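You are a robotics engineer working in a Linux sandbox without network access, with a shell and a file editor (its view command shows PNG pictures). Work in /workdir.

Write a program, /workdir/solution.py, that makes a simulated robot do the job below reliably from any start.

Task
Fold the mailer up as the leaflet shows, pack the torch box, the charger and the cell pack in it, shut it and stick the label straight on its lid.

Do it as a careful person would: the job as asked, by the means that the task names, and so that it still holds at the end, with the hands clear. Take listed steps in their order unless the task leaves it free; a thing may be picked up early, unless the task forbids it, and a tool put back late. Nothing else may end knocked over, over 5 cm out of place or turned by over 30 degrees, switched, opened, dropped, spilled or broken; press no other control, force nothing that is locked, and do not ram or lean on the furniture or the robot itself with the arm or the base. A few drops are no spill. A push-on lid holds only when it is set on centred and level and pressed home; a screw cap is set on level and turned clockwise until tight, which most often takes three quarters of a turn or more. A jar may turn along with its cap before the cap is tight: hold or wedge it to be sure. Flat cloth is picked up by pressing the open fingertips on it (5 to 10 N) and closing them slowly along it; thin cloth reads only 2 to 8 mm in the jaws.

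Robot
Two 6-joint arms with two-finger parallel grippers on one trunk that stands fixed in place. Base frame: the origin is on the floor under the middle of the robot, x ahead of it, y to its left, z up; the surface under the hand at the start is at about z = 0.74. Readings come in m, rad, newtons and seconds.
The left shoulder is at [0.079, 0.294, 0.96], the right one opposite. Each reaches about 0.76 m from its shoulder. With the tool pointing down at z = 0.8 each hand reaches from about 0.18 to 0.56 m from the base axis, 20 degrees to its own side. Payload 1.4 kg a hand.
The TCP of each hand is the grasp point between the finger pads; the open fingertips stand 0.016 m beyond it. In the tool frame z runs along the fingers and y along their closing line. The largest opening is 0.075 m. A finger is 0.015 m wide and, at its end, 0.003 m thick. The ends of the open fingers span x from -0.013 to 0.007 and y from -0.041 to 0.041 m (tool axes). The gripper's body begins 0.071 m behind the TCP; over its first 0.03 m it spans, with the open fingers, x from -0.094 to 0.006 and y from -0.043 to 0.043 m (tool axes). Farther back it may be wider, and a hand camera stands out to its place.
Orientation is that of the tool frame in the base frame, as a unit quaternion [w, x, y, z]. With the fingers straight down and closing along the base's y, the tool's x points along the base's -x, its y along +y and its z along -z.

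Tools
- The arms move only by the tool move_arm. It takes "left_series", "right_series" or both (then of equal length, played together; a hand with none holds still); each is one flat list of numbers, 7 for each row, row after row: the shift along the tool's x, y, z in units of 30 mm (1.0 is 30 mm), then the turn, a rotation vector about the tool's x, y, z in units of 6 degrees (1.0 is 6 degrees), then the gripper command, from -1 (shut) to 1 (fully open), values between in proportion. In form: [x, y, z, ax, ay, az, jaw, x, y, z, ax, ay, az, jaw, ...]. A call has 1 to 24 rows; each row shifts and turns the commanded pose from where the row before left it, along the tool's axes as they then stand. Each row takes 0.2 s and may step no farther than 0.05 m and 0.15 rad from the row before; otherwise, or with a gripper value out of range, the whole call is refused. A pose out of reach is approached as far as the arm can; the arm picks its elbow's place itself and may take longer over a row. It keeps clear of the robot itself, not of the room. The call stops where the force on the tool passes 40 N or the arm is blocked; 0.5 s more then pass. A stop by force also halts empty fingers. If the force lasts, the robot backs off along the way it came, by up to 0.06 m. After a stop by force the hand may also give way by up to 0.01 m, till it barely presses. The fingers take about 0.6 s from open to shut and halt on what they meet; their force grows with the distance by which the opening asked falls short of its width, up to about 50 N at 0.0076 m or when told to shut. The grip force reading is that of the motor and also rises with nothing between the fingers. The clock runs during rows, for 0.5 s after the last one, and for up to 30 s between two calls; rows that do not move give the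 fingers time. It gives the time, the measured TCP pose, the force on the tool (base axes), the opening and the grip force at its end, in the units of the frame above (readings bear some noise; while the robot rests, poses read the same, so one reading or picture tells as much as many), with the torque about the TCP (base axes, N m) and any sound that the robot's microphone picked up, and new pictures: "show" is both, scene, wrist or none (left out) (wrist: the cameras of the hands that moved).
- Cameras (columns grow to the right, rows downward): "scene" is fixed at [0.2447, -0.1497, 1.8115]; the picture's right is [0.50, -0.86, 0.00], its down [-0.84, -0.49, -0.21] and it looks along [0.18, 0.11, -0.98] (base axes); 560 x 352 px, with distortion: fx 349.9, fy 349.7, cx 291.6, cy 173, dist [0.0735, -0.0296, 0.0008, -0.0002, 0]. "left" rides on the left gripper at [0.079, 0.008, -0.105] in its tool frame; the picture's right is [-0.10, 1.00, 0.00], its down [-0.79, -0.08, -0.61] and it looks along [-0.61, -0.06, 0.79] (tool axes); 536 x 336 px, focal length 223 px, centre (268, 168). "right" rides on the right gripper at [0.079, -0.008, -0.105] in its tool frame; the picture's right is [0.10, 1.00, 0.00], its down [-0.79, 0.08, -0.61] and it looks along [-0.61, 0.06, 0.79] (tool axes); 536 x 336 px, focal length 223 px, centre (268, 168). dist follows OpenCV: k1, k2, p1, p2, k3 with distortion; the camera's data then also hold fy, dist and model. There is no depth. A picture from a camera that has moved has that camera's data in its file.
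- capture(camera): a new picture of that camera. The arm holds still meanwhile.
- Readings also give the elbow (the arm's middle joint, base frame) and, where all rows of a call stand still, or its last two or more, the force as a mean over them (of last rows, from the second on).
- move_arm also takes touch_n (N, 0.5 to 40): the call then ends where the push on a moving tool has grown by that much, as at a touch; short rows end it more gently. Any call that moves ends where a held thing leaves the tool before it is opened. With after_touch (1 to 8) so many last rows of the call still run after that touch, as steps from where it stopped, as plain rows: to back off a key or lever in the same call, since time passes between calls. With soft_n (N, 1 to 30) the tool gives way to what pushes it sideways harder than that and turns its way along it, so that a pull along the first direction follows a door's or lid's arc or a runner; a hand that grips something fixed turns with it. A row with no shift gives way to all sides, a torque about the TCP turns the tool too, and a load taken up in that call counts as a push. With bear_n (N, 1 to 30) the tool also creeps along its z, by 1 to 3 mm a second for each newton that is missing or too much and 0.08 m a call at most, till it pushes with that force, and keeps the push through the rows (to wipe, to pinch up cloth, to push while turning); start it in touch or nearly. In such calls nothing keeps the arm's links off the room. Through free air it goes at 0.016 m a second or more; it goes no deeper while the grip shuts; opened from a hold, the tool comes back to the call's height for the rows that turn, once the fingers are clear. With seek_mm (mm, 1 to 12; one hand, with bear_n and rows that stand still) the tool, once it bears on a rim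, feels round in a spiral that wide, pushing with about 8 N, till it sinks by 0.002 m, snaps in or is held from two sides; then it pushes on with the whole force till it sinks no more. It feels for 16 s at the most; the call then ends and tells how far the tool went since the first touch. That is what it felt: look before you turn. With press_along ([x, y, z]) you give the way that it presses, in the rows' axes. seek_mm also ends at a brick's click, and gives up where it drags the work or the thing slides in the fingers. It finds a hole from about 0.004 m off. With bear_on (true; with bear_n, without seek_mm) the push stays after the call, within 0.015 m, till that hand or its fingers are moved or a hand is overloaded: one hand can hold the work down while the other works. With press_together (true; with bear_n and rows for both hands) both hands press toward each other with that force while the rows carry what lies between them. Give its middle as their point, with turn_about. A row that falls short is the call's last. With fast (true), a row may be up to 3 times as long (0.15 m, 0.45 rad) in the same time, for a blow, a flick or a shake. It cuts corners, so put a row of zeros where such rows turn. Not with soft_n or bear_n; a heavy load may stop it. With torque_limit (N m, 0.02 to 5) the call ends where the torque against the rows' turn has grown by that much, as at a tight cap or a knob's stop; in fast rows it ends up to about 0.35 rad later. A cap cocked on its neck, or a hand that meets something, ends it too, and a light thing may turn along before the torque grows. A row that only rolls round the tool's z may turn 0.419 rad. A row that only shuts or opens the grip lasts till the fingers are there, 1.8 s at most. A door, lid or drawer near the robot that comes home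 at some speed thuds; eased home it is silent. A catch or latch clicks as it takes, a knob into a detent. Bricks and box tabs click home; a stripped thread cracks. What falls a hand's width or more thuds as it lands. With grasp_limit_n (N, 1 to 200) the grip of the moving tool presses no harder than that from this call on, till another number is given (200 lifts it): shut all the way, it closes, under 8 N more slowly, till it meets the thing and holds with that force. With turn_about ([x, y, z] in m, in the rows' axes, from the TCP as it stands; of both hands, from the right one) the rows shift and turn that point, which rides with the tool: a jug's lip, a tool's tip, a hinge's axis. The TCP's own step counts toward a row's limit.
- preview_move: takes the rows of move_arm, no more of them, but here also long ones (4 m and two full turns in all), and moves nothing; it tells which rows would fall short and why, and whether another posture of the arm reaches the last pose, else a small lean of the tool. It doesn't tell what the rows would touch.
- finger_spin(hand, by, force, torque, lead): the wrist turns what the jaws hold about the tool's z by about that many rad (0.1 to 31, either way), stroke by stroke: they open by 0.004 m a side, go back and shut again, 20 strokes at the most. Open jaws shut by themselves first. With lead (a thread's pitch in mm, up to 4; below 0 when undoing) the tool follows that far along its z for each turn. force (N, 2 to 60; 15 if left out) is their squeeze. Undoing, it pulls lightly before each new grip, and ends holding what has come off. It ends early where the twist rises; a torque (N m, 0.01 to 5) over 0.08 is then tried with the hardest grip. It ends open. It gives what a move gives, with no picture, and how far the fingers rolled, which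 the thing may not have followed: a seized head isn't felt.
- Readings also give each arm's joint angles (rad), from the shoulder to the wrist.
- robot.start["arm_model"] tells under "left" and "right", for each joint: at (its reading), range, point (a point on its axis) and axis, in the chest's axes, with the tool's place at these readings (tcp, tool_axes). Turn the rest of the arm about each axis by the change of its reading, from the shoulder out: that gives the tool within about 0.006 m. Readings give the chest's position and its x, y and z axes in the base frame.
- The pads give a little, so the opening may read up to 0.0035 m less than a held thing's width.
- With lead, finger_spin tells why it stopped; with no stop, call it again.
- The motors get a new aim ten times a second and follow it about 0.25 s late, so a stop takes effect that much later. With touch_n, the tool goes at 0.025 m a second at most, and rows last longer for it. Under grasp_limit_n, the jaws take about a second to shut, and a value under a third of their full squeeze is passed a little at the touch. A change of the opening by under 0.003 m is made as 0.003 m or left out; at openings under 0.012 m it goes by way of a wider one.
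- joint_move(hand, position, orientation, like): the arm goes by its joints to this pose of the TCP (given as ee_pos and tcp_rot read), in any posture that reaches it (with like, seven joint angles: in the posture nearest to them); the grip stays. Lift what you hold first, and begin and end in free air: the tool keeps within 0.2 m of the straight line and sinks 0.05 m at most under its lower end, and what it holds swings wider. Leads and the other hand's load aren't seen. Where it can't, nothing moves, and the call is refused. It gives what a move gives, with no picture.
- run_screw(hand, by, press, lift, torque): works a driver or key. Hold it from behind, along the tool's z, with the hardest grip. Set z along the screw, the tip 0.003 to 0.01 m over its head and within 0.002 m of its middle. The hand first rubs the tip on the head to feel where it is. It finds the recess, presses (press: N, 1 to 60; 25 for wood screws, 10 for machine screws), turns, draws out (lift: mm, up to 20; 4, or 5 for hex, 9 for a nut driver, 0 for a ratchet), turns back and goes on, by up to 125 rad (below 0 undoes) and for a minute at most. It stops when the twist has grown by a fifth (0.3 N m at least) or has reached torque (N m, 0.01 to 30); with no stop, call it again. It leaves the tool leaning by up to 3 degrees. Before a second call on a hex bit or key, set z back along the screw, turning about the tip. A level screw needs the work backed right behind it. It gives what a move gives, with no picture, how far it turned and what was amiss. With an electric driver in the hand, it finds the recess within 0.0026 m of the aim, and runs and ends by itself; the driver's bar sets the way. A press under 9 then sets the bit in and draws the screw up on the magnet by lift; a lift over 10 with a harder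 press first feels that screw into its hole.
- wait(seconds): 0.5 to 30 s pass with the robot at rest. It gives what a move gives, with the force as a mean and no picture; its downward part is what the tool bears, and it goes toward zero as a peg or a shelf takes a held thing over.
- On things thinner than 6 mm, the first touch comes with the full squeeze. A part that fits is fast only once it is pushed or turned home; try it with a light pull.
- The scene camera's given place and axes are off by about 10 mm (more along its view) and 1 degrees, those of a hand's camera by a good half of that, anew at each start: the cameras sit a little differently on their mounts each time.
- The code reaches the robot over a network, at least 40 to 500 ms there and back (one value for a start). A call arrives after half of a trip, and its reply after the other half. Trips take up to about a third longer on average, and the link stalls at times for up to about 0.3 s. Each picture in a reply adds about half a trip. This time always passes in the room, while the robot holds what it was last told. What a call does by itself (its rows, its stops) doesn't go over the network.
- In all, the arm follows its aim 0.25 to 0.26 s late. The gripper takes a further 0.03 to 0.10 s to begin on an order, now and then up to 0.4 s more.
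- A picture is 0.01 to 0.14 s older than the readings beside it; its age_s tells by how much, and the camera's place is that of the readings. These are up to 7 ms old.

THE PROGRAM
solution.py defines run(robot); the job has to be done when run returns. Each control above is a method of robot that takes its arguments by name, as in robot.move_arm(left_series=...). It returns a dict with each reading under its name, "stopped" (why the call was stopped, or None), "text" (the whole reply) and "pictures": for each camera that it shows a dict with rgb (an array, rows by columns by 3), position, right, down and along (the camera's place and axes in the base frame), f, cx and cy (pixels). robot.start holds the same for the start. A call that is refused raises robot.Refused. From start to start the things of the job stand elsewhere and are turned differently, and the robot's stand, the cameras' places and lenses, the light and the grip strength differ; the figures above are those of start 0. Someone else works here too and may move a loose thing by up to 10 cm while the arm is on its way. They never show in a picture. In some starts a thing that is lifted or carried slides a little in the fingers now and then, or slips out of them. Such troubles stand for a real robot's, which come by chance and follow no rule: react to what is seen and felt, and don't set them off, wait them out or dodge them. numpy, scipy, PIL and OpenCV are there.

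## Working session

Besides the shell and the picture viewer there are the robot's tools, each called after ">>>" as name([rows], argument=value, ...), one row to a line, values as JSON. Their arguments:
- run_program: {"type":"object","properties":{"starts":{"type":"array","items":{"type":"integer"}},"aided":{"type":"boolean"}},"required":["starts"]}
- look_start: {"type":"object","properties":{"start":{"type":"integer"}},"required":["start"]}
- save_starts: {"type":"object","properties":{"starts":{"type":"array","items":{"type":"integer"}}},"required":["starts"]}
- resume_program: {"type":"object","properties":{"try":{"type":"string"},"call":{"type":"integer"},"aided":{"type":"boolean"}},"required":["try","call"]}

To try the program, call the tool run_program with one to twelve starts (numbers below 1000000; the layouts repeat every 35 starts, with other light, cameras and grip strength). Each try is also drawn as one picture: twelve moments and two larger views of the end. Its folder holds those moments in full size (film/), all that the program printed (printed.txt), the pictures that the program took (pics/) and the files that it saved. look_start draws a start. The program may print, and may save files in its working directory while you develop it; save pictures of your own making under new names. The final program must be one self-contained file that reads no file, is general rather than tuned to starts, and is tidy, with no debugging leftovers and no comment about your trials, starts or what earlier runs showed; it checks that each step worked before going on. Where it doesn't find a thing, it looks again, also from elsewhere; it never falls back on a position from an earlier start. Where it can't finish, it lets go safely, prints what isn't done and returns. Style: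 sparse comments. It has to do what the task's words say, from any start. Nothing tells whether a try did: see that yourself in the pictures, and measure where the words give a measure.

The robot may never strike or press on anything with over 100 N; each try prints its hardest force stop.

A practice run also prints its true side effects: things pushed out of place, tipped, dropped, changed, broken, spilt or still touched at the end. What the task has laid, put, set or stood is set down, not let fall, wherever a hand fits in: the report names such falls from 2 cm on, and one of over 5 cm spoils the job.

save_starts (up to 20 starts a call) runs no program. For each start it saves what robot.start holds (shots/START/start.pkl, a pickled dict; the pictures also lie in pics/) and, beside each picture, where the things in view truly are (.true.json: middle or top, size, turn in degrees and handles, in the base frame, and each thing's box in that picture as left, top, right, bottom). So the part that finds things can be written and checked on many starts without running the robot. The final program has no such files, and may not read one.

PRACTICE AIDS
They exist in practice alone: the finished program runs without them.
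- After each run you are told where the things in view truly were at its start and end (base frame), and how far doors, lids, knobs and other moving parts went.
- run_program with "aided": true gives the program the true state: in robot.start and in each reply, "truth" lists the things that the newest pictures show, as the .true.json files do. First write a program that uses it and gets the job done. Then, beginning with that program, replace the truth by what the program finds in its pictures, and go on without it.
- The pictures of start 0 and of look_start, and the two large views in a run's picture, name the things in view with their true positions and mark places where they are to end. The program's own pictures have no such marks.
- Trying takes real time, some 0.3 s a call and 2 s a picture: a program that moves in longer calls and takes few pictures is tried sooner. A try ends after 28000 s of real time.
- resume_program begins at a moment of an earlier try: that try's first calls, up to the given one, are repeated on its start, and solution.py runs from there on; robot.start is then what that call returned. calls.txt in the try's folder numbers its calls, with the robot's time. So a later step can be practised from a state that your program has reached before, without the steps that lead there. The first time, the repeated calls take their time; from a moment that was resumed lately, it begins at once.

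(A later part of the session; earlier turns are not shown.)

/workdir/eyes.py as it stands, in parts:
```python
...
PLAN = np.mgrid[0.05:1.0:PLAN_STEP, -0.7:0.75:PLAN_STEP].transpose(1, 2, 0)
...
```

```bash
cd /workdir && cat job2.py devh.py m6.py b.sh dev.py
```

```text
    def pack(self, name, u, shove=0):
        """Sets an item on the mailer's floor at u, after sliding it there by `shove` to make room (mm)."""
        _, hand, G = self.best_grasp(name, [self.find(name)], grasps((35, 30, 40)))
        held = self.pick(hand, name, G)
        if held is None:
            return
        self.go(hand, raised(self.cmd[hand], 0.035), step=0.015)
        place = lambda u: self.M @ flat(u / 1000, 0.002, np.pi * (G[1, 0] > 0), 0.003)
        self.travel(hand, raised(place(u + shove) @ held, 0.08))
        self.look()
        self.settle(hand, raised(place(u + shove) @ held, 0.08))
        self.go(hand, raised(self.cmd[hand], -0.068), step=0.015)
        if shove:
            self.go(hand, frame(-self.M[:3, 0] * shove / 1000) @ self.cmd[hand], step=0.008)
        self.go(hand, raised(self.cmd[hand], -0.015), step=0.005, rest=1)
        self.say('put', hand)  #d
        self.release(hand, name, place(u), 0.085)
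        self.record('packed', CAMERAS, name=name)  #d
        self.say('at', self.true_place(name))  #d
        self.packed.append(name)
        self.travel(hand, aside(hand), exact=False)

    def riding(self, panel, G, **angles):
        """The pose G, given for the upright lid, carried along with `panel`."""
        return self.M @ fold({'B': 87, **angles})[panel] @ inv(fold({'B': 90})[panel]) @ inv(self.M) @ G

    def fold_wings(self):
        def pose(hand, wing, lid, rise=0):
            name = 'w' + hand[0].upper()
            return self.riding(name, self.at(hand, -124, 61.5, 146, (0, 30, 0)), lid=lid, **{name: wing}) @ frame(-EZ * rise)

        def both(*way, jaw=0):
            return {h: [(pose(h, *w), jaw) for w in way] for h in HANDS}
        for hand in HANDS:
            self.travel(hand, pose(hand, 5, self.angle['lid'], 0.06), 0.05)
        self.look(lid=(self.angle['lid'], 4))
        lid = self.angle['lid']
        self.move(**both((5, lid), jaw=0.05), step=0.02)
        self.move(**both((5, lid)), rest=6, grasp_limit_n=25)
        self.say('grip', L, R)  #d
        self.move(**both(*[(w, 7) for w in (20, 40, 60, 80, 94)]), step=0.012)
        self.say('in', L)  #d
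        self.move(**both((95, 15), (94, 30), (92, 44), (92, 51)), step=0.012, rest=3)
        self.say('down', L)  #d
        self.move(**both((91, 40), (90, 28)), step=0.012)
        self.say('eased', L)  #d
        self.move(**{h: [(pose(h, 90, 28), 0.014)] * 3 + [pose(h, 88, 28, 0.04), frame(-self.M[:3, 0] * SIDE[h] * 0.06) @ pose(h, 80, 25, 0.04)]
                     for h in HANDS}, step=0.015)
        self.look(shift=15, lid=(21, 6), wL=(82, 8), wR=(82, 8))
        self.say('wings')  #d

    def back_up(self):
        """Sets a finger behind the back wall."""
        at = lambda u, v, z: self.at(R, u, v, z, (90, 4, -38))
        self.travel(R, at(-45, 105, 70), 0)
        self.go(R, [at(-45, 85, 35), at(-45, 68, 35)], step=0.015)

    def fold_tuck(self):
        grasp = lambda tuck, lid, rise=0: self.riding('tuck', self.at(L, 35, 61.5, 214, (0, 18, 0)), lid=lid, tuck=tuck) @ frame(-EZ * rise)
        lid = self.angle['lid']
        self.travel(L, grasp(0, lid, 0.07), 0.06)
        self.go(L, grasp(0, lid), step=0.02)
        self.go(L, (grasp(0, lid), 0), rest=6, grasp_limit_n=25)
        self.say('grip', L)  #d
        self.go(L, [grasp(a, 23) for a in (15, 30, 45, 62, 45, 30)], step=0.012)
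        self.say('turned', L)  #d
        self.go(L, [(grasp(30, 23), 0.03)] * 2 + [grasp(30, 23, 0.055)], step=0.02)
        self.look(lid=(21, 5), tuck=(25, 10))
        self.say('tuck')  #d

    def shut_lid(self):
        def astride(lid, depth, jaw, behind=0, tilt=0, force=0, along=0):
            p = apply(fold({'B': 90, 'lid': lid})['lid'], vec(5, 244 - depth, -behind) / 1000) * 1000
            return self.at(L, *p, (0, 57, lid - tilt), max(jaw, 6) / 2, (0, along * 0.3, -force - along)), jaw / 1000

        def crease(tuck, force, behind, r=40, tilt=22):
            jaw = (r * np.sin(rad(tuck)) + behind + 3) / np.cos(rad(tilt))
            return astride(22, jaw * np.sin(rad(tilt)) - r * np.cos(rad(tuck)), jaw, behind, tilt, along=force)

        def vee(lid, force):
            return astride(lid, 46, 42, 0, 23, force)
        self.travel(L, astride(22, -90, 25, 20, 22)[0], 0.025)
        self.go(L, crease(5, 0, 20), step=0.025)
        for way in ([(28, 0, 15), (45, 2.5, 13), (60, 4, 12)], [(75, 4.5, 10), (90, 4.5, 8)], [(105, 4.5, 6, 42), (118, 4, 4, 44)]):
            self.go(L, [crease(*a) for a in way], step=0.006)
            self.say(way[-1][0], L)  #d
        self.go(L, vee(22, 2), step=0.003, rest=2)
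        self.look(lid=(24, 6), tuck=(130, 15))
        self.say('vee', L)  #d
        if self.angle['tuck'] > 110:
            self.go(L, [vee(23, 12), vee(27, 15)], step=0.012)
            self.go(L, [vee(33, 14), vee(42, 10)], step=0.012)
            self.look(lid=(40, 10), tuck=(135, 8), wL=(88, 5), wR=(88, 5))
            self.say('through', L)  #d
        if self.angle['lid'] < 30:
            raise Stuck('lid')
        self.go(L, [vee(54, 4), vee(68, 5)], step=0.01)
        self.say('entered', L)  #d
        self.go(L, [astride(71, 48, w, 0, tilt, 6) for w, tilt in ((49, 38), (53, 50), (60, 60), (72, 66))], step=0.006)
        self.say('tilted', L)  #d
        self.go(L, [astride(90, 48, 72, 0, 85, 6), astride(90, 48, 72, 0, 85, 16)], step=0.008, rest=3)
        self.say('pressed', L)  #d
        self.go(L, [astride(90, 48, 72, 10, 85), astride(90, 48, 72, 70, 85)], step=0.015)
        self.look(lid=(88, 8), tuck=(92, 3), wL=(90, 2), wR=(90, 2))
        self.say('shut')  #d

    def label_grip(self, P, bend, pitch, lean, jaw=0, back=0):
        """The pose whose lower finger lies under the near left corner of a label at P, turned up by `bend`."""
        b, p, turn = rad(bend), rad(pitch), ori(180, lean, pitch - 90)
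        tip = vec(-30, -16 - 31.7 * np.cos(b), 31.7 * np.sin(b)) + (13 - back) * vec(0, np.cos(p), -np.sin(p)) + jaw / 2 * vec(0, np.sin(p), np.cos(p))
        return P @ frame(tip / 1000 - turn @ TIP, turn), jaw / 1000

    def take_label(self):
        label = lambda: self.things['feeder'] @ frame([0, -LABEL_OFFSET, 0.075])

        def ease(pitch, lean, top):
            way = [(-25, pitch, 45, 20), (-25, pitch, 45), (pitch, pitch, 0), (top, top, 0), (top, top, 0, 50)]
            reach = min(self.reach(R, self.label_grip(label(), b, p, lean, *a)[0]) for b, p, *a in way)
            return min(0.04, reach) - 1e-4 * (abs(lean - 10) + abs(pitch - 35) + 4 * (88 - top))
        self.find('feeder')
        pitch, lean, top = max(((p, a, t) for p in (25, 35, 45, 55, 65, 72) for a in range(-10, 35, 10) for t in (88, 80, 72)), key=lambda o: ease(*o))
        self.say('label', pitch, lean, top, ease(pitch, lean, top))  #d
        at = lambda bend, pitch, *more: self.label_grip(label(), bend, pitch, lean, *more)
        jaw = min(18 + 13 * np.tan(rad(pitch)) + 12 / np.cos(rad(pitch)), 75)
        self.until('get at the label', lambda: self.hover(R, 'feeder', at(-14, pitch, jaw)[0], jaw / 1000), lambda: None)
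        self.go(R, at(-14, pitch, jaw, 30), step=0.015)
        self.settle(R, at(-14, pitch, jaw, 30)[0])
        off = self.cmd[R] @ inv(at(-14, pitch, jaw, 30)[0])
        shifted = lambda *way: [(off @ T, w) for T, w in (at(*a) for a in way)]
        self.go(R, shifted((-14, pitch, jaw)), step=0.01, rest=1)
        self.go(R, shifted(*[(b, pitch, jaw) for b in np.linspace(0, pitch, 4)]), step=0.005, rest=1)
        self.go(R, shifted(*[(pitch, pitch, w) for w in np.linspace(jaw, 0, 7)]), step=0.005, rest=3, grasp_limit_n=40)
        for p, force in [(p, f) for p in (60, 72, 80, 88) for f in (3, 6) if pitch <= p <= top]:
            way = label()[:3, :3] @ vec(0, -np.cos(rad(p)), np.sin(rad(p)))
            self.go(R, forcing(R, off @ at(p, p)[0], way * force, TIP), step=0.008, rest=2)
            gone = (apply(self.pose(R), TIP) - apply(at(p, p)[0], TIP)) @ way
            self.say('peel', p, force, gone, self.robot.truth.get('label', {}).get('tilt'))  #d
            if gone > 0.01:
                break
        self.go(R, raised(self.pose(R), 0.07), step=0.008)
        self.record('label', CAMERAS)  #d
        return lean

    def lay_label(self, lean):
        place = lambda: self.M @ frame([0.02, 0.002, 0.0645])
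        self.load[R] = placed(inv(self.label_grip(np.eye(4), 0, 0, lean)[0]), vec(*[[u, v, 0, 0.008] for u in (-0.045, 0, 0.045) for v in (-0.045, 0, 0.045)]))

        def slope(a, rise=0, pitch=22):
            P = place()
            far = about(apply(P, [0, 0.0475, 0]), -P[:3, 0] * rad(a))
            return raised(far @ self.label_grip(P, pitch - a, pitch - a, lean)[0], rise / 1000)

        def press(u, v, z, force=0):
            return self.at(L, 20 + u, 2 + v, z, (90, 5, -28), 0, (0, 0, -force))
        self.travel(L, self.at(L, -120, -40, 200, (0, 30, 0)), 0)
        self.travel(R, slope(22, 40))
        self.look()
        self.settle(R, slope(22, 40))
        off = self.cmd[R] @ inv(slope(22, 40))
        self.go(R, off @ slope(22, 15), step=0.01)
        self.record('label', CAMERAS)  #d
        self.go(R, [off @ slope(a) for a in (22, 15, 8, 2)], step=0.004, rest=2)
        self.load[R] = NOTHING
        self.travel(L, press(-25, 28, 100))
        self.go(L, [press(-25, 28, 75), press(-25, 28, 64), press(-25, 28, 64, 10)], step=0.008, rest=2)
        T, out = raised(off @ slope(2), 0.006), -self.M[:3, 1]
        self.go(R, (T, 0.014), rest=3)
        self.go(R, [frame(out * 0.04) @ T, frame(out * 0.05 + EZ * 0.04) @ T], step=0.006)
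        self.go(L, [press(-25, 28, 64), press(-25, 28, 80)], step=0.01)
        self.travel(R, aside(R), exact=False)
        for u, v in ((0, 32), (32, 32), (32, 0), (0, 0), (-32, 0), (-32, -32), (0, -32), (32, -32)):
            self.go(L, [press(u, v, 80), press(u, v, 64), press(u, v, 64, 10), press(u, v, 64, 10), press(u, v, 64), press(u, v, 80)], step=0.012)
        self.travel(L, aside(L), exact=False)
        self.record('label', CAMERAS)  #d

    def finish(self):
        self.carry(self.sites['packing'])
        self.let_go(L, 0.04)
        for hand in HANDS:
            self.travel(hand, aside(hand), exact=False)
        self.look()
        self.packed = []
        for name, u, shove in (('torch box', -36, 0), ('charger', -10, 25), ('cell pack', 37, 0)):
            self.until('pack the ' + name, lambda: name in self.packed, lambda: self.pack(name, u, shove))
        self.mark('packed')  #d
        self.fold_wings()
        self.back_up()
        self.fold_tuck()
        self.shut_lid()
        self.go(R, self.at(R, -60, 100, 90, (90, 4, -38)))
        self.travel(L, aside(L), exact=False)
        self.mark('shut')  #d
        self.lay_label(self.take_label())
        self.mark('label')  #d


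import pickle, time as _time, base64, zlib, traceback
np.set_printoptions(precision=4, suppress=True, linewidth=170)
SHORT={'left inner wall':'Li','left wall top':'Lt','left outer wall':'Lo','right inner wall':'Ri','right wall top':'Rt','right outer wall':'Ro','front wall':'F','back wall':'B','lid':'lid','tuck flap':'tuck','left front ear':'eLF','right front ear':'eRF','left back ear':'eLB','right back ear':'eRB','left lid wing':'wL','right lid wing':'wR'}
RESUME = None
LOG = open('log.txt', 'w', buffering=1)
REC = open('looks.pkl', 'wb')
class Spy:
    def __init__(s, robot):
        s.r, s.n, s.Refused, s.start, s.truth, s.known, s.time = robot, 0, robot.Refused, robot.start, {}, {}, 0
        s.keep(robot.start)
    def keep(s, r):
        if 'truth' in r:
            s.truth = {t['name']: t for t in (r['truth']['things'] if isinstance(r['truth'], dict) else r['truth'])}
            s.known.update(s.truth)
        s.time = r.get('time', s.time)
        t = [l for l in r['text'].split('\n') if any(k in l for k in ('stopped', 'reach', 'sound', 'heard', 'short by'))]
        if t: print('   ! #%d' % s.n, ' / '.join(t).replace('out of reach, approached as far as the arm can', '')[:200], file=LOG)
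        return r
    def __getattr__(s, name):
        def call(**k):
            s.n += 1
            return s.keep(getattr(s.r, name)(**k))
        return call
def true_state(j, known=False):
    t = j.robot.known if known else j.robot.truth
    m = t.get('mailer')
    angle = {v: t['mailer ' + k]['now'] for k, v in SHORT.items() if 'mailer ' + k in t}
    if not m: return None, angle
    angle['floor'] = m['tilt']
    return flat(*m['centre'][:2], rad(m['yaw'])) @ frame(-EY * 0.0615 * (1 - np.cos(rad(m['tilt'])))), angle
def true_thing(j, name):
    t = j.robot.known.get('label' if name == 'feeder' else name)
    return t and flat(*t['centre'][:2], rad(t['yaw'])) @ frame(EY * 0.0235 * (name == 'feeder'))
def fmt(a):
    if isinstance(a, (float, np.floating)): return '%.4g' % a
    if isinstance(a, np.ndarray) and a.shape == (4, 4): return '(%.0f %.0f %.0f)' % (*a[:2, 3] * 1000, deg(heading(a)))
    if isinstance(a, np.ndarray): return '[' + ' '.join('%.3g' % v for v in a.ravel()) + ']'
    return str(a)
def say(j, *a, quiet=False):
    if quiet: return print(*map(fmt, a[1:]), end='; ', file=LOG)
    out = []
    for h in HANDS:
        if h in [x for x in a if isinstance(x, str)] and j.M is not None:
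            out.append('tip %.0f %.0f %.0f' % tuple(apply(inv(j.M) @ j.pose(h), TIP) * 1000) + ' F %.0f %.0f %.0f' % tuple(j.M[:3, :3].T @ j.force(h)) + ' w%.1f' % (j.width(h) * 1000))
    M, angle = true_state(j)
    s = ' '.join('%s=%.0f' % kv for kv in angle.items() if abs(kv[1]) > 1.5)
    if s == getattr(say, 'last', None): s = '='
    else: say.last = s
    print('#%d' % j.robot.n, *[fmt(x)[:1] if isinstance(x, str) and x in HANDS else fmt(x) for x in a], *out, '|', s, fmt(M) if M is not None else '', file=LOG)
Rig.say = say
def record(j, kind, cameras, **more):
    shots = []
    for c in cameras:
        p = j.picture(c); got = []
        keep = Shot.__init__
        Shot.__init__ = lambda self, picture, *a: got.extend(a)
        j.shot(c); Shot.__init__ = keep
        shots.append((c, {**p, 'rgb': cv2.imencode('.png', np.asarray(p['rgb']))[1]}, *got))
    pickle.dump(dict(kind=kind, call=j.robot.n, shots=shots, truth=dict(j.robot.truth), known=dict(j.robot.known), M=j.M, angle=dict(j.angle), things=dict(j.things), poses={h: j.pose(h) for h in HANDS}, **more), REC); REC.flush()
Rig.record = record
def checkpoint(j, name):
    state = {k: v for k, v in vars(j).items() if k not in ('robot', 'last', 'pictures')}
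    pickle.dump((name, j.robot.n, state, j.robot.known), open('ck_%s.pkl' % name, 'wb'))
    print('== %s #%d t=%.0f real=%.0f cpu=%.0f' % (name, j.robot.n, j.robot.time, _time.time() - T0, _time.process_time()), file=LOG)
T0 = _time.time()

TRUE_LOOK = True
CALIBS = {}
def start_key(j): return tuple(np.round(np.r_[j.robot.start['pictures']['scene']['position'], j.robot.start['left_ee_pos'][:2]], 2).tolist())
def recall(j):
    j.key, j.gauge = start_key(j), None
    if j.key in CALIBS:
        j.flaws, j.tweak = CALIBS[j.key]; j.cmd = {h: j.pose(h) for h in HANDS}; j.find_blank()
        return True
def gauge(j):
    if getattr(j, 'gauge', None) is None:
        M = true_state(j, True)[0]
        j.gauge = np.eye(4) if M is None else j.M @ inv(M)
        pickle.dump((j.key, (j.flaws, j.tweak)), open('calib.pkl', 'wb'))
    return j.gauge
def off(j, name, P):
    Q = true_thing(j, name)
    if Q is None: return ''
    D = inv(gauge(j) @ Q) @ P
    return 'off %.0f %.0f %.0f' % (*D[:2, 3] * 1000, (deg(heading(D)) + 90) % 180 - 90)
def true_place(j, name):
    M, P = true_state(j, True)[0], true_thing(j, name)
    return '' if M is None or P is None else fmt(inv(M) @ P) + ' z%.0f' % (j.robot.known[name]['centre'][2] * 1000 - 740)
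def judge(j, fit):
    M, angle = true_state(j)
    text = 'q%.2f/%d' % (fit.quality, fit.found)
    if M is not None:
        D = inv(gauge(j) @ M) @ j.M
        text += ' dM %.0f %.0f %.1f' % (*D[:2, 3] * 1000, deg(heading(D)))
    text += ''.join(' %s%+.0f' % (k, j.angle[k] - v) for k, v in angle.items() if abs(j.angle[k] - v) > 4)
    print('   look #%d' % j.robot.n, text, file=LOG)
    if TRUE_LOOK:
        if M is not None: j.M, fit.quality = gauge(j) @ M, 1
        j.angle.update(angle)
STOP_AT = None
class Done(Exception): pass
def mark(j, name):
    j.say(name); checkpoint(j, name)
    if name == STOP_AT: raise Done(name)
for _f in (recall, off, true_place, judge, mark): setattr(Rig, _f.__name__, _f)
def guarded(work):
    try: work()
    except Done: pass
    except Exception as e:
        print(traceback.format_exc(limit=-3), file=LOG); print('ENDED', repr(e))
def resumed(robot):
    name, n, state, known = pickle.loads(zlib.decompress(base64.b64decode(RESUME)))
    j = Job.__new__(Job); vars(j).update(state); j.robot = Spy(robot); j.robot.n = n; j.robot.known = {**known, **j.robot.known}; j.note(robot.start)
    return j

def run(robot):
    j = Job(Spy(robot))
    def work():
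        j.survey(); j.mark('survey'); j.plan(); j.mark('parked'); j.erect(); j.finish()
    guarded(work)
#!/bin/bash
# b.sh main.py : builds the dev solution, with cached calibrations
python - <<'P'
import glob,pickle,base64,zlib
C={}
for f in sorted(glob.glob('runs/*/calib.pkl')):
    try: k,v=pickle.load(open(f,'rb')); C[k]=v
    except Exception: pass
open('calibs.py','w').write('\nCALIBS = pickle.loads(zlib.decompress(base64.b64decode(%r)))\n'%base64.b64encode(zlib.compress(pickle.dumps(C))))
P
./mk.sh lib.py card.py see.py world.py eyes.py hands.py sites.py job.py job2.py devh.py calibs.py "$@"
import json,pickle,glob,sys,os,time
os.environ['OMP_NUM_THREADS']=os.environ['OPENBLAS_NUM_THREADS']='1'
for _f in ('lib.py','card.py','see.py'): exec(compile(open(_f).read(),_f,'exec'))
np.set_printoptions(precision=4,suppress=True,linewidth=170)
def load(f):
    p=json.load(open(f[:-4]+'.json')); p['rgb']=cv2.imread(f)[:,:,::-1].copy()
    for k in ('position','right','down','along'): p[k]=np.array(p[k])
    return p
def records(path):
    with open(path,'rb') as f:
        while True:
            try: yield pickle.load(f)
            except (EOFError,pickle.UnpicklingError): break
def replies(run):
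    out=list(records(f'runs/{run}/replies.pkl'))
    for r in out:
        for p in r['pictures'].values(): p['rgb']=cv2.imdecode(p['rgb'],1)
    return out
def truth(r): return {t['name']:t for t in (r['truth']['things'] if isinstance(r['truth'],dict) else r['truth'])}
def trueM(r):
    t=truth(r)['mailer']; return flat(*t['centre'][:2],rad(t['yaw']))
def overlay(shot,G=None):
    im=np.uint8(shot.rgb-1)[:,:,::-1].copy()
    if G is not None:
        panel,X,px,n,free=shot.edges(G)
        if len(panel):
            d,w=shot.seek(px,n,free,3)
            for p,r,ww,f in zip(px,d,w,free): cv2.circle(im,tuple(int(round(v)) for v in p),1,((0,255,0) if f else (0,255,255)) if ww and abs(r)<1.5 else (0,0,255) if f else (255,0,0),-1)
    return im
def sheet(ims,cols,name='v/m.png',scale=1):
    ims=[cv2.resize(i,(int(536*scale),int(336*scale)),interpolation=cv2.INTER_AREA) for i in ims]
    ims+=[ims[0]*0]*(-len(ims)%cols)
    cv2.imwrite(name,np.vstack([np.hstack(ims[i:i+cols]) for i in range(0,len(ims),cols)]))
def looks(run,kind=None):
    for r in records(f'runs/{run}/looks.pkl'):
        if kind and r['kind'] not in kind: continue
        r['run']=run; r['cams']=[s[0] for s in r['shots']]
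        r['shots']=[Shot({**s[1],'rgb':cv2.imdecode(s[1]['rgb'],1)},*s[2:]) for s in r['shots']]
        yield r
```

```bash
cd /workdir && cat see.py
```

```text
SLOTS = [np.array(box(87.5, 93, 19, 45)) * [a, b] / 1000 for a in (-1, 1) for b in (-1, 1)]


def rim(spacing=0.007):
    """Points along the panels' edges: place, way out, panel, and whether they border a slot."""
    out = []
    loops = [(k, PANELS[name][3][:, :2], 1) for k, name in enumerate(NAMES)] + [(0, slot, -1) for slot in SLOTS]
    for k, loop, sign in loops:
        for a, b in zip(loop, np.roll(loop, -1, 0)):
            n, normal = int(norm(b - a) / spacing), unit([b[1] - a[1], a[0] - b[0], 0])
            normal *= sign * np.sign(normal[:2] @ (a - loop.mean(0)))
            out += [[*(a + (b - a) * (i + 0.5) / n), 0.0015, *normal, k, sign < 0] for i in range(n)]
    out = np.array(out)
    return out[:, :3], out[:, 3:6], out[:, 6].astype(int), out[:, 7] > 0


def lineage(name):
    return [name] + lineage(PANELS[name][0]) if name else []


RIM, RIM_OUT, RIM_PANEL, RIM_SLOT = rim()
CARRIES = np.array([[hinge in lineage(name) for hinge in NAMES] for name in NAMES])
WINDING = np.sign(np.cross(CORNERS, np.roll(CORNERS, -1, 1))[..., 2].sum(1))
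HINGE_POINTS, HINGE_AXES = (np.array([panel[k] for panel in PANELS.values()]) for k in (1, 2))


def turned(F, v):
    return np.einsum('nij,nj->ni', F[:, :3, :3], v)


def strike(G, rays, which=slice(None)):
    """The depth at which each ray meets each panel; G holds the panels' frames as the camera sees them."""
    G = G[which]
    V = CORNERS[which] @ G[:, :3, :3].transpose(0, 2, 1) + G[:, None, :3, 3]
    height = (V[:, 0] * G[:, :3, 2]).sum(1)
    sides = np.cross(V, np.roll(V, -1, 1)) * (np.sign(height) * WINDING[which])[:, None, None]
    inside = (np.float32(sides.reshape(-1, 3)) @ rays.T).reshape(len(G), 8, -1).min(1) >= 0
    return np.where(inside, np.float32(height[:, None]) / (np.float32(G[:, :3, 2]) @ rays.T + 1e-9), np.inf)


def colour_cast(picture):
    """log(red / blue) of grey things."""
    rgb = cv2.GaussianBlur(np.float32(picture['rgb']) + 1, (0, 0), 1.5)
    hue = np.log(rgb[..., 0] / rgb[..., 2])[rgb.mean(2) > 70]
    low = np.percentile(hue, 15)
    return np.median(hue[(hue > low - 0.1) & (hue < low + 0.17)])


def pose_of(picture):
    U, _, V = np.linalg.svd(np.c_[picture['right'], picture['down'], picture['along']])
    return frame(picture['position'], U @ V)


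class Shot:
    """A picture whose camera stands at T; `arms` are balls that may hide things in it."""

    def __init__(self, picture, T, cast, arms=()):
        self.T, self.rgb, self.cast, self.far = T, np.float32(picture['rgb']) + 1, cast, T[2, 3] > 1.4
        self.f, self.centre = vec(picture['f'], picture.get('fy', picture['f'])), vec(picture['cx'], picture['cy']) - 0.5
        self.dist = vec(*picture.get('dist', [0] * 5))
        self.soft = cv2.GaussianBlur(self.rgb, (0, 0), 0.8)
        self.light = self.rgb.mean(2)
        self.tan = self.rgb[..., 0] - self.rgb[..., 2] * np.float32(np.exp(cast))
        self.hue = np.log(self.soft[..., 0] / self.soft[..., 2]) - np.float32(cast)
        self.card = np.float32((self.hue > 0.22) & (self.hue < 0.8) & (self.light > 20))
        self.arms = np.zeros(self.light.shape, np.uint8)
        for ball in arms:
            c = apply(inv(T), ball[:3])
            if c[2] > 2.2 * ball[3] and norm(c[:2]) < 1.6 * c[2]:
                cv2.circle(self.arms, tuple(int(v) for v in self.pixel(c)), int(self.f[0] * (ball[3] + 0.003) / c[2]) + 1, 1, -1)
        dark = np.uint8(self.soft.mean(2) < 0.55 * np.percentile(self.light, 60)) * (self.card == 0)
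        self.hidden = np.float32(cv2.morphologyEx(dark, cv2.MORPH_OPEN, np.ones((5, 5))) | self.arms) * (1 - self.card)

    def pixel(self, c):
        x = c[..., :2] / np.maximum(c[..., 2:], 0.005)
        k1, k2, p1, p2, _ = self.dist
        r, a, b = np.minimum((x * x).sum(-1, keepdims=True), 2), x[..., :1], x[..., 1:]
        skew = np.concatenate([2 * p1 * a * b + p2 * (r + 2 * a * a), p1 * (r + 2 * b * b) + 2 * p2 * a * b], -1)
        return (x * (1 + k1 * r + k2 * r * r) + skew) * self.f + self.centre

    def project(self, X):
        return self.pixel(apply(inv(self.T), X))

    def rays(self, px):
        K = vec([self.f[0], 0, self.centre[0]], [0, self.f[1], self.centre[1]], [0, 0, 1])
        x = cv2.undistortPoints(np.reshape(px, (-1, 1, 2)).astype(float), K, self.dist)[:, 0]
        return np.float32(np.c_[x, np.ones(len(x))])

    def ground(self, px, z):
        """Where pixels meet the level z."""
        d = self.rays(px) @ self.T[:3, :3].T
        return self.T[:3, 3] + d * ((z - self.T[2, 3]) / np.minimum(d[:, 2:], -0.02))

    def sample(self, image, px, outside=np.nan):
        px = np.float32(px).reshape(len(px), -1, 2)
        return cv2.remap(np.float32(image), px, None, cv2.INTER_LINEAR, borderValue=outside)

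    def grid(self, F):
        """Rays round the mailer: whether each shows card (1), something else (-1) or an arm (0), and how bright."""
        size = np.array(self.light.shape[::-1])
        px = np.clip(self.project(np.vstack([apply(T, c) for T, c in zip(F, CORNERS)])), 0, size - 1)
        low, high = px.min(0), px.max(0)
        low, high = np.maximum(low - 0.3 * (high - low) - 10, 0), np.minimum(high + 0.3 * (high - low) + 10, size - 1)
        step = max(2, int(np.sqrt(np.prod(high - low) / 4500)))
        px = np.mgrid[int(low[0]):int(high[0]):step, int(low[1]):int(high[1]):step].reshape(2, -1)
        vote = cv2.blur(2 * self.card - 1 + self.hidden, (step, step))[px[1], px[0]]
        keep = (np.abs(vote) > 0.05) | (np.arange(len(vote)) == 0)
        return self.rays(px.T[keep]), vote[keep], np.log(cv2.blur(self.light, (step, step))[px[1], px[0]][keep])

    def edges(self, G):
        """The rim points in view: panel, place, pixel, normal in the picture, and whether no card lies behind."""
        P = G[RIM_PANEL]
        X, out, up = turned(P, RIM) + P[:, :3, 3], turned(P, RIM_OUT), P[:, :3, 2]
        facing = -(up * X).sum(1) / norm(X, axis=1)
        X = X + up * (0.0015 * np.sign(facing) * np.where((out * X).sum(1) < 0, 0.5, 1))[:, None]
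        px, size = self.pixel(X), np.array(self.light.shape[::-1])
        i = np.flatnonzero((np.abs(facing) > 0.12) & (X[:, 2] > 0.03) & (px > 4).all(1) & (px < size - 5).all(1))
        if not len(i):
            return i, X[i], px[i], px[i], i > 0
        X, out, up, px, panel = X[i], out[i], up[i], px[i], RIM_PANEL[i]
        along = self.pixel(X + 0.001 * np.cross(up, out)) - px
        normal = along[:, ::-1] * [1, -1] / norm(along, axis=1, keepdims=True)
        normal *= np.sign((normal * (self.pixel(X + 0.001 * out) - px)).sum(1, keepdims=True))
        inner, outer = (strike(G, self.rays(px + normal * s)) for s in (-2, 3))
        free = np.isinf(outer.min(0)) | RIM_SLOT[i]
        behind = G[outer.argmin(0)]
        apart = np.abs(((X - behind[:, :3, 3]) * behind[:, :3, 2]).sum(1) - 0.0015) > 0.008
        creased = np.abs((behind[:, :3, 2] * up).sum(1)) < 0.9
        keep = (inner.argmin(0) == panel) & np.isfinite(inner.min(0)) & (free | (apart | creased) & (outer.min(0) > X[:, 2] - 0.008))
        return panel[keep], X[keep], px[keep], normal[keep], free[keep]

    def seek(self, px, normal, free, span):
        """How far along its normal each edge lies in the picture, and how much to trust that."""
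        s = np.arange(-span - 5, span + 5.1, 0.5)
        line = px[:, None] + s[:, None] * normal[:, None]
        beside = normal[:, None, ::-1] * [1, -1]
        tan, light = (sum(self.sample(image, line + k * beside) for k in (-1, 0, 1)) / 3 for image in (self.tan, self.light))
        card, clear = self.sample(self.card, line, 0), 1 - self.sample(self.hidden, line, 1)

        def at(a, k):
            return a[:, 10 + k:a.shape[1] - 10 + k]
        outline = (at(tan, -3) - at(tan, 3)) / (0.38 * at(light, -6)) * at(card, -5) * at(clear, 6) * at(clear, 10)
        outline *= at(tan, 5) < 0.6 * at(tan, -5)
        shade = 2 * np.abs(np.log(at(light, -3) / at(light, 3))) * at(card, -6) * at(card, 8)
        strength = np.nan_to_num(np.where(free[:, None], outline, shade))
        peak = (strength[:, 1:-1] >= strength[:, :-2]) & (strength[:, 1:-1] >= strength[:, 2:])
        score = np.minimum(strength[:, 1:-1], 0.6) * peak * np.exp(-0.7 * (s[11:-11] / span) ** 2)
        j, n = score.argmax(1) + 1, np.arange(len(px))
        a, b, c = strength[n, j - 1], strength[n, j], strength[n, j + 1]
        trust = np.where(free, b > 0.4, 0.3 * (b > 0.22)) * (score.max(1) > 0)
        return s[j + 10] + 0.25 * (a - c) / np.minimum(a - 2 * b + c, -1e-6), trust


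class Fit:
    """Fits the mailer to pictures. Unknowns: its shift and turn, each hinge (rad), and each camera's twist."""
    SIZE = 3 + len(NAMES)

    def __init__(self, shots, M, angles, doubt):
        self.shots, self.M0, self.doubt = shots, M, doubt
        self.angles0 = np.array([angles.get(name, 0) for name in NAMES])
        self.x = np.zeros(len(doubt))
        self.grids = [shot.grid(frames(M, angles)) for shot in shots]

    def mailer(self, x=None):
        x = self.x if x is None else x
        return self.M0 @ flat(*x[:3], 0), dict(zip(NAMES, self.angles0 + deg(x[3:self.SIZE])))

    def views(self, x):
        F = frames(*self.mailer(x))
        return [inv(shot.T @ twist(t)) @ F for shot, t in zip(self.shots, x[self.SIZE:].reshape(-1, 6))]

    def likeness(self, depths):
        """Card is to be covered, and each panel evenly lit."""
        total = 0
        for depth, (_, vote, light) in zip(depths, self.grids):
            hit = np.isfinite(depth.min(0))
            on = hit & (vote > 0.7)
            panel, light = depth[:, on].argmin(0), light[on]
            mean = np.bincount(panel, light, len(NAMES)) / np.maximum(np.bincount(panel, None, len(NAMES)), 1)
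            total += vote[hit].sum() - 0.6 * np.minimum((light - mean[panel]) ** 2 / 0.09, 1).sum()
        return total

    def scan(self, k, scale):
        """Tries one unknown over its range."""
        moved = CARRIES[:, k - 3] if 3 <= k < self.SIZE else slice(None)
        depths = [strike(G, grid[0]) for G, grid in zip(self.views(self.x), self.grids)]
        best = (-np.inf, 0)
        for value in self.x[k] + np.linspace(-2.4, 2.4, 13) * scale * self.doubt[k]:
            x = np.where(np.arange(len(self.x)) == k, value, self.x)
            for depth, G, grid in zip(depths, self.views(x), self.grids):
                depth[moved] = strike(G, grid[0], moved)
            best = max(best, (self.likeness(depths) - 2 * (value / self.doubt[k]) ** 2, value))
        self.x[k] = best[1]

    def refine(self, span):
        """One Gauss-Newton round on the edges found within `span` pixels."""
        rows, offsets, trusts, self.support = [], [], [], []
        for n, (shot, G) in enumerate(zip(self.shots, self.views(self.x))):
            panel, X, px, normal, free = shot.edges(G)
            if not len(panel):
                continue
            offset, trust = shot.seek(px, normal, free, span)
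            slope = np.stack([((shot.pixel(X + 1e-4 * e) - px) * normal).sum(1) for e in np.eye(3)], 1) / 1e-4
            moment = np.cross(X, slope)
            M = inv(shot.T @ twist(self.x[self.SIZE + 6 * n:])) @ self.mailer()[0]
            axes = np.vstack([M[:3, 2], turned(G, HINGE_AXES)])
            points = np.vstack([M[:3, 3], turned(G, HINGE_POINTS) + G[:, :3, 3]])
            J = np.zeros((len(X), len(self.x)))
            J[:, :2] = slope @ M[:3, :2]
            J[:, 2:self.SIZE] = moment @ axes.T + slope @ np.cross(points, axes).T
            J[:, 3:self.SIZE] *= CARRIES[panel]
            J[:, self.SIZE + 6 * n:][:, :6] = -np.c_[slope, moment]
            rows.append(J), offsets.append(offset), trusts.append(trust)
            self.support.append(((trust == 1) & (np.abs(offset) < 1.5))[free & (shot.sample(shot.hidden, px + 4 * normal)[:, 0] < 0.1)])
        prior = np.diag(np.maximum(self.doubt, 1e-6) ** -2.)
        self.H, step = 0 * prior, np.zeros(len(self.x))
        if rows:
            J, offset, trust = np.vstack(rows), np.concatenate(offsets), np.concatenate(trusts)
            for width in np.geomspace(span / 2, max(0.5, span / 5), 6):
                weight = 0.25 * trust / (1 + ((offset - J @ step) / width) ** 2) ** 2 / width ** 2
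                self.H = J.T @ (J * weight[:, None])
                step = np.linalg.solve(self.H + prior, J.T @ (weight * offset) - prior @ self.x)
        self.x += step
        self.error = np.sqrt(np.diag(np.linalg.inv(self.H + prior)))

    def solve(self):
        coarse = np.r_[0.003, 0.003, 0.02, [0.08] * len(NAMES), ([0.1] * 3 + [0.03] * 3) * len(self.shots)]
        for scale in (1, 0.5, 0.25):
            for k in np.flatnonzero(self.doubt * scale > coarse / 2):
                self.scan(k, scale)
        for span in (12, 8, 5, 3, 3):
            self.refine(span)
        support = np.concatenate(self.support + [np.zeros(1)])
        self.found, self.quality = support.sum(), support.mean()
        return self


def slab(width, length, *heights):
    return [(a * width / 2000, b * length / 2000, z / 1000) for a in (-1, 1) for b in (-1, 1) for z in heights]


SHAPE = {'torch box': vec(*slab(40, 72, 0, 26)), 'cell pack': vec(*slab(36, 52, 0, 24)),
         'charger': vec(*slab(32, 80, 9), *slab(26, 78, 22)), 'label': vec(*slab(95, 95, 0))}
WAYS = np.c_[np.cos(np.arange(24) * np.pi / 12), np.sin(np.arange(24) * np.pi / 12)]


def colour_mask(shot, name):
    if name == 'torch box':
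        return (shot.hue < -0.25) & (shot.light > 25)
    if name == 'cell pack':
        return (shot.soft[..., 2] * np.exp(shot.cast / 2) < 0.57 * shot.soft[..., 1]) & (shot.hue > 0.6) & (shot.light > 25)
    light = np.where(shot.hidden > 0, np.median(shot.light[shot.hidden == 0]), shot.light)
    small = np.uint8(np.minimum(cv2.resize(light, None, fx=0.25, fy=0.25, interpolation=cv2.INTER_AREA), 255))
    ground = cv2.resize(cv2.medianBlur(small, 21 if shot.far else 45), light.shape[::-1])
    return (shot.light > (1.17 if name == 'charger' else 1.23) * ground) & (np.abs(shot.hue) < 0.2) & (shot.arms == 0)


def patches(mask, reach):
    """The pixels of each group of marks; single specks are left out."""
    _, labels, stats, _ = cv2.connectedComponentsWithStats(np.uint8(mask))
    mask = mask & (stats[labels, cv2.CC_STAT_AREA] > 3)
    _, labels, stats, _ = cv2.connectedComponentsWithStats(cv2.dilate(np.uint8(mask), np.ones((reach, reach))))
    return [np.argwhere((labels == k) & mask)[:, ::-1] for k in np.flatnonzero(stats[:, cv2.CC_STAT_AREA] > 50)[1:]]


def sightings(shot, name, level):
    """Each patch that may be the thing, standing at `level`: its misfit (m) and place, best first."""
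    shape, found = SHAPE[name], []
    for patch in patches(colour_mask(shot, name), 2 if shot.far or name == 'label' else 5):
        px = np.float32(cv2.convexHull(np.int32(patch))[:, 0])
        (x, y), sides, _ = cv2.minAreaRect(np.float32(shot.ground(px, level + shape[:, 2].mean())[:, :2]))
        if not (0.6 < max(sides) / np.ptp(shape[:, 1]) < 2.2 and min(sides) > 0.5 * np.ptp(shape[:, 0]) and 0.12 < x < 0.8 and abs(y) < 0.7):
            continue
        extent = px @ WAYS.T
        ends = px[extent.argmax(0)]
        clear = shot.sample(shot.arms, ends + 3 * WAYS, 1)[:, 0] < 0.5
        if clear.sum() < 14:
            continue

        def misfit(p):
            off = (shot.project(apply(flat(*p[:3], level), shape)) @ WAYS.T).max(0) + p[3] - extent.max(0)
            return np.r_[np.where(clear, off, np.minimum(off, 0)), 1.5 * (p[3] + 0.4)]
        best = min((least_squares(misfit, [x, y, yaw, 0], x_scale=[0.001, 0.001, 0.03, 1], loss='soft_l1', max_nfev=15)
                    for yaw in (0, 1, 2)), key=lambda o: o.cost)
        P = flat(*best.x[:3], level)
        found.append((np.sqrt(np.mean(best.fun ** 2)) * apply(inv(shot.T), P[:3, 3])[2] / shot.f[0], P))
    return sorted(found, key=lambda f: f[0])
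```

```bash
cd /workdir
grep -h '^==' runs/100_start*/log.txt; sed -n '/== placed/,$p' runs/100_start9/log.txt | cut -c1-190 | head -90
```

```text
== survey #62 t=147 real=212 cpu=14
== survey #63 t=146 real=218 cpu=14
== survey #64 t=148 real=216 cpu=14
== survey #65 t=136 real=197 cpu=13
== parked #92 t=185 real=277 cpu=20
== placed #143 t=243 real=375 cpu=24
== back #189 t=318 real=491 cpu=27
== front #210 t=353 real=542 cpu=29
== ears #264 t=444 real=801 cpu=34
== left #312 t=604 real=1386 cpu=37
== right #369 t=782 real=1897 cpu=41
== placed #143 t=243 real=375 cpu=24
   look #150 q0.84/376 dM -1 0 -0.5
#153 pin r tip 27 22 -5 F -0 2 20 w0.0 | = (375 154 -86)
   look #160 q0.87/263 dM -1 1 -0.6
#160 ear l 2.672 tip -141 87 53 F 1 3 -1 w70.0 | eLB=20 (375 154 -86)
#165 grip l 4.872 tip -108 94 15 F 0 -5 2 w5.6 | eLB=42 (375 154 -86)
   look #172 q0.85/380 dM -1 1 -0.5
#172 raised | B=20 eLB=24 (375 154 -86)
   ! #179 right hand : row 7 (row 7: the arm would meet the robot's body; short by 0.009 m and 0.017 rad)
   ! #180 right hand : row 1 (row 1: the arm would meet the robot's body; short by 0.012 m and 0.035 rad)
   ! #181 right hand : row 1 (row 1: the arm would meet the robot's body; short by 0.012 m and 0.035 rad)
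#181 pin r tip 49 -43 -3 F 1 -1 17 w0.0 | = (377 155 -86)
#182 in l tip -93 204 6 F -4 3 -0 w0.0 | B=21 eLB=24 wL=2 (380 152 -90)
#183 120 l tip -59 16 111 F -2 6 0 w0.0 | Lo=-8 Ro=2 B=110 lid=30 eRF=2 eLB=24 wL=11 floor=2 (386 147 -95)
#184 146 l tip -54 -15 93 F -3 7 9 w0.0 | Lo=-8 Ro=2 B=111 lid=49 tuck=-4 eRF=2 eLB=23 wL=13 floor=2 (386 147 -94)
   look #189 q0.70/251 dM 1 2 -0.7 B+14 eLB-13 wL-8
#189 back | B=56 eLB=22 wL=11 (382 144 -94)
#189 back | = (382 144 -94)
== back #189 t=318 real=491 cpu=27
   look #198 q0.80/321 dM 0 1 -0.8 B+7 lid-12
#198 over | B=48 lid=20 eLB=22 wL=11 floor=49 (384 143 -94)
#202 grip l tip -50 -42 119 F 0 0 -1 w2.6 | F=2 B=47 eLB=22 floor=47 (384 143 -94)
   ! #203 left hand : row 7 (row 7: joint 3 at its end (1 is at the shoulder); short by 0.011 m and 0.017 rad)
   ! #204 left hand : row 1 (row 1: joint 3 at its end (1 is at the shoulder); short by 0.011 m and 0.017 rad)
   ! #205 left hand : row 1 (row 1: joint 3 at its end (1 is at the shoulder); short by 0.012 m and 0.017 rad)
#205 down l tip -10 -54 81 F 2 -1 2 w2.6 | Lo=3 F=18 B=47 eLB=22 floor=26 (391 180 -90)
   look #210 q0.76/209 dM 2 -0 0.2
#210 front | F=89 B=48 lid=20 eLB=22 wL=11 (379 227 -86)
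== front #210 t=353 real=542 cpu=29
#213 F r tip 69 -47 31 F 1 5 2 w0.0 | F=88 B=48 eRF=162 eLB=22 (378 228 -86)
   look #217 q0.83/206 dM 2 2 0.1
#217 F off | F=89 eRF=86 eLB=22 (378 228 -86)
#219 B r tip 53 75 14 F 2 -2 1 w0.0 | F=89 B=56 lid=22 eRF=86 eRB=14 wR=54 (378 249 -79)
   look #223 q0.55/157 dM 1 0 -0.7 eRB+74 wR-54
#223 B off | F=89 eRF=86 eRB=14 wR=54 (378 249 -79)
   ! #224 left hand : row 5 (row 5: the arm would meet the other arm; short by 0.003 m and 0.0 rad)
   ! #225 left hand : row 1 (row 1: the arm would meet the other arm; short by 0.019 m and 0.035 rad)
   ! #226 left hand : row 1 (row 1: the arm would meet the other arm; short by 0.019 m and 0.035 rad)
   ! #227 left hand : row 1 (row 1: the arm would meet the other arm; short by 0.009 m and 0.017 rad)
   ! #228 left hand : row 1 (row 1: the arm would meet the other arm; short by 0.009 m and 0.017 rad)
   ! #229 left hand : row 1 (row 1: the arm would meet the other arm; short by 0.01 m and 0.017 rad)
   ! #230 left hand : row 1 (row 1: the arm would meet the other arm; short by 0.01 m and 0.017 rad)
   ! #231 left hand : row 1 (row 1: the arm would meet the other arm; short by 0.01 m and 0.017 rad)
   ! #232 left hand : row 1 (row 1: the arm would meet the other arm; short by 0.01 m and 0.017 rad)
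   look #237 q0.86/413 dM -0 2 -0.9
#240 hold r tip 27 -51 38 F -1 0 2 w2.6 | F=86 B=51 eRF=85 eRB=14 wR=53 (400 185 -87)
   look #246 q0.80/328 dM -1 2 -0.4
#249 F l tip -61 -52 36 F -1 3 -0 w0.0 | F=90 B=51 eLF=170 eRF=85 eLB=22 (382 169 -87)
   look #253 q0.80/235 dM -1 2 -0.4
#253 F off | F=90 eLF=89 eRF=85 eLB=22 wL=11 (381 169 -87)
#255 B l tip -57 73 17 F -1 -3 3 w0.0 | F=91 B=42 lid=23 eLF=89 eRF=85 eLB=172 wL=56 (381 160 -90)
   look #259 q0.65/248 dM 1 2 -0.1 wL-45
#259 B off | F=91 eLF=89 eRF=85 eLB=88 wL=56 (381 160 -90)
   look #264 q0.83/261 dM 1 2 -0.4
#264 nudged | F=91 B=57 eLF=89 eRF=85 eLB=88 wL=56 (380 161 -89)
#264 ears | = (380 161 -89)
== ears #264 t=444 real=801 cpu=34
   look #270 q0.52/159 dM 4 3 -0.9
#274 lift l tip -147 2 62 F -3 3 0 w0.0 | Li=15 Lt=65 Lo=10 F=90 B=56 eLF=89 eRF=85 eLB=88 wL=56 (453 154 -90)
   look #277 q0.76/204 dM 1 1 -0.3 Li+17 Lt-27 Lo+5
#277 out l tip -280 -16 51 F -0 -0 -0 w0.0 | Li=3 Lt=30 F=90 B=55 eLF=89 eRF=85 eRB=14 (453 155 -90)
#279 in l tip -182 -3 5 F -4 2 -1 w0.0 | Li=8 Lt=45 Lo=2 F=90 B=55 eLF=89 eRF=85 eLB=88 (453 155 -90)
#281 up l tip -100 -8 77 F -0 -1 2 w0.0 | Li=5 Lt=36 Lo=84 F=90 B=55 eLF=89 eRF=85 eLB=88 wL=56 (454 155 -90)
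   look #284 q0.82/224 dM 1 1 -0.3 Li+14 Lt-23 Lo+4
#284 back l tip -174 -6 67 F 2 -1 1 w70.0 | Li=4 Lt=30 Lo=45 F=90 B=55 eLF=89 eRF=85 eLB=88 wL=56 (454 155 -90)
#285 62 l tip -82 -10 71 F -4 1 0 w70.3 | Li=6 Lt=37 Lo=90 F=90 B=55 eLF=90 eRF=85 eLB=96 wL=56 (454 155 -90)
#286 45 l tip -76 -10 63 F -4 1 2 w61.1 | Li=14 Lt=54 Lo=90 F=90 B=56 eLF=92 eRF=85 eLB=102 wL=56 (455 154 -90)
#287 25 l tip -69 -1 67 F -5 -3 8 w55.1 | Li=28 Lt=48 Lo=91 F=90 B=57 eLF=117 eRF=85 eLB=104 wL=56 (459 149 -91)
#288 0 l tip -58 24 71 F -3 -7 21 w37.6 | Li=64 Lt=23 Lo=92 F=89 B=58 eLF=134 eRF=85 eLB=103 wL=56 (476 137 -94)
#289 wait l tip -59 25 67 F -2 -4 17 w37.3 | Li=62 Lt=32 Lo=91 F=88 B=62 eLF=109 eRF=85 eLB=105 wL=56 (476 137 -94)
#290 wait l tip -60 25 67 F -1 -5 17 w37.0 | Li=63 Lt=32 Lo=91 F=88 B=62 eLF=104 eRF=85 eLB=105 wL=56 (476 137 -94)
#291 wait l tip -60 26 67 F -0 -5 17 w37.0 | = (476 137 -94)
#292 wait l tip -60 26 67 F -1 -5 17 w37.0 | Li=63 Lt=32 Lo=91 F=87 B=62 eLF=104 eRF=85 eLB=105 wL=56 (476 137 -94)
#293 wait l tip -60 26 67 F -1 -6 17 w37.0 | = (476 137 -94)
#294 wait l tip -60 26 67 F -1 -4 17 w37.0 | Li=63 Lt=32 Lo=91 F=87 B=63 eLF=104 eRF=85 eLB=105 wL=56 (476 137 -94)
#295 wait l tip -61 26 67 F -2 -6 17 w37.0 | Li=64 Lt=32 Lo=91 F=87 B=63 eLF=104 eRF=85 eLB=105 wL=56 (477 137 -94)
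#296 wait l tip -61 26 67 F -1 -5 17 w37.0 | = (477 137 -94)
#297 wait l tip -61 26 67 F -1 -6 16 w37.0 | = (477 137 -94)
#298 wait l tip -61 26 67 F -1 -5 17 w37.0 | = (477 137 -94)
#299 wait l tip -61 26 67 F -2 -6 17 w37.0 | = (477 137 -94)
#300 wait l tip -61 27 67 F -2 -5 16 w37.0 | Li=64 Lt=32 Lo=91 F=87 B=64 eLF=104 eRF=85 eLB=105 wL=56 (477 137 -94)
#301 pinch l tip -80 22 67 F 1 -10 19 w31.7 | Li=77 Lt=21 Lo=92 F=84 B=64 eLF=115 eRF=85 eLB=105 wL=56 (491 138 -96)
#302 pinch l tip -81 22 67 F 1 -9 18 w31.7 | = (491 138 -96)
#303 pinch l tip -81 22 67 F -0 -9 19 w31.7 | = (491 138 -96)
#304 pinch l tip -81 22 67 F 0 -10 18 w31.4 | = (491 138 -96)
#305 pinch l tip -81 22 67 F -1 -10 17 w30.7 | Li=80 Lt=19 Lo=92 F=84 B=64 eLF=116 eRF=85 eLB=104 wL=56 (491 138 -96)
#306 pinch l tip -81 23 67 F -1 -10 19 w29.7 | Li=82 Lt=17 Lo=93 F=84 B=64 eLF=122 eRF=85 eLB=104 wL=56 (491 138 -96)
#307 lean l tip -91 76 75 F 1 0 7 w0.0 | Li=52 Lt=38 Lo=90 F=82 B=64 lid=22 eLF=90 eRF=85 eLB=103 wL=56 (495 141 -96)
   ! #308 stopped in row 11 (left hand): the arm was blocked; the commanded pose is now the measured one
#308 palm 8 l tip -91 90 88 F -1 0 0 w0.0 | Li=53 Lt=36 Lo=68 F=82 B=56 lid=22 eLF=89 eRF=85 eLB=90 wL=56 (502 141 -95)
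```

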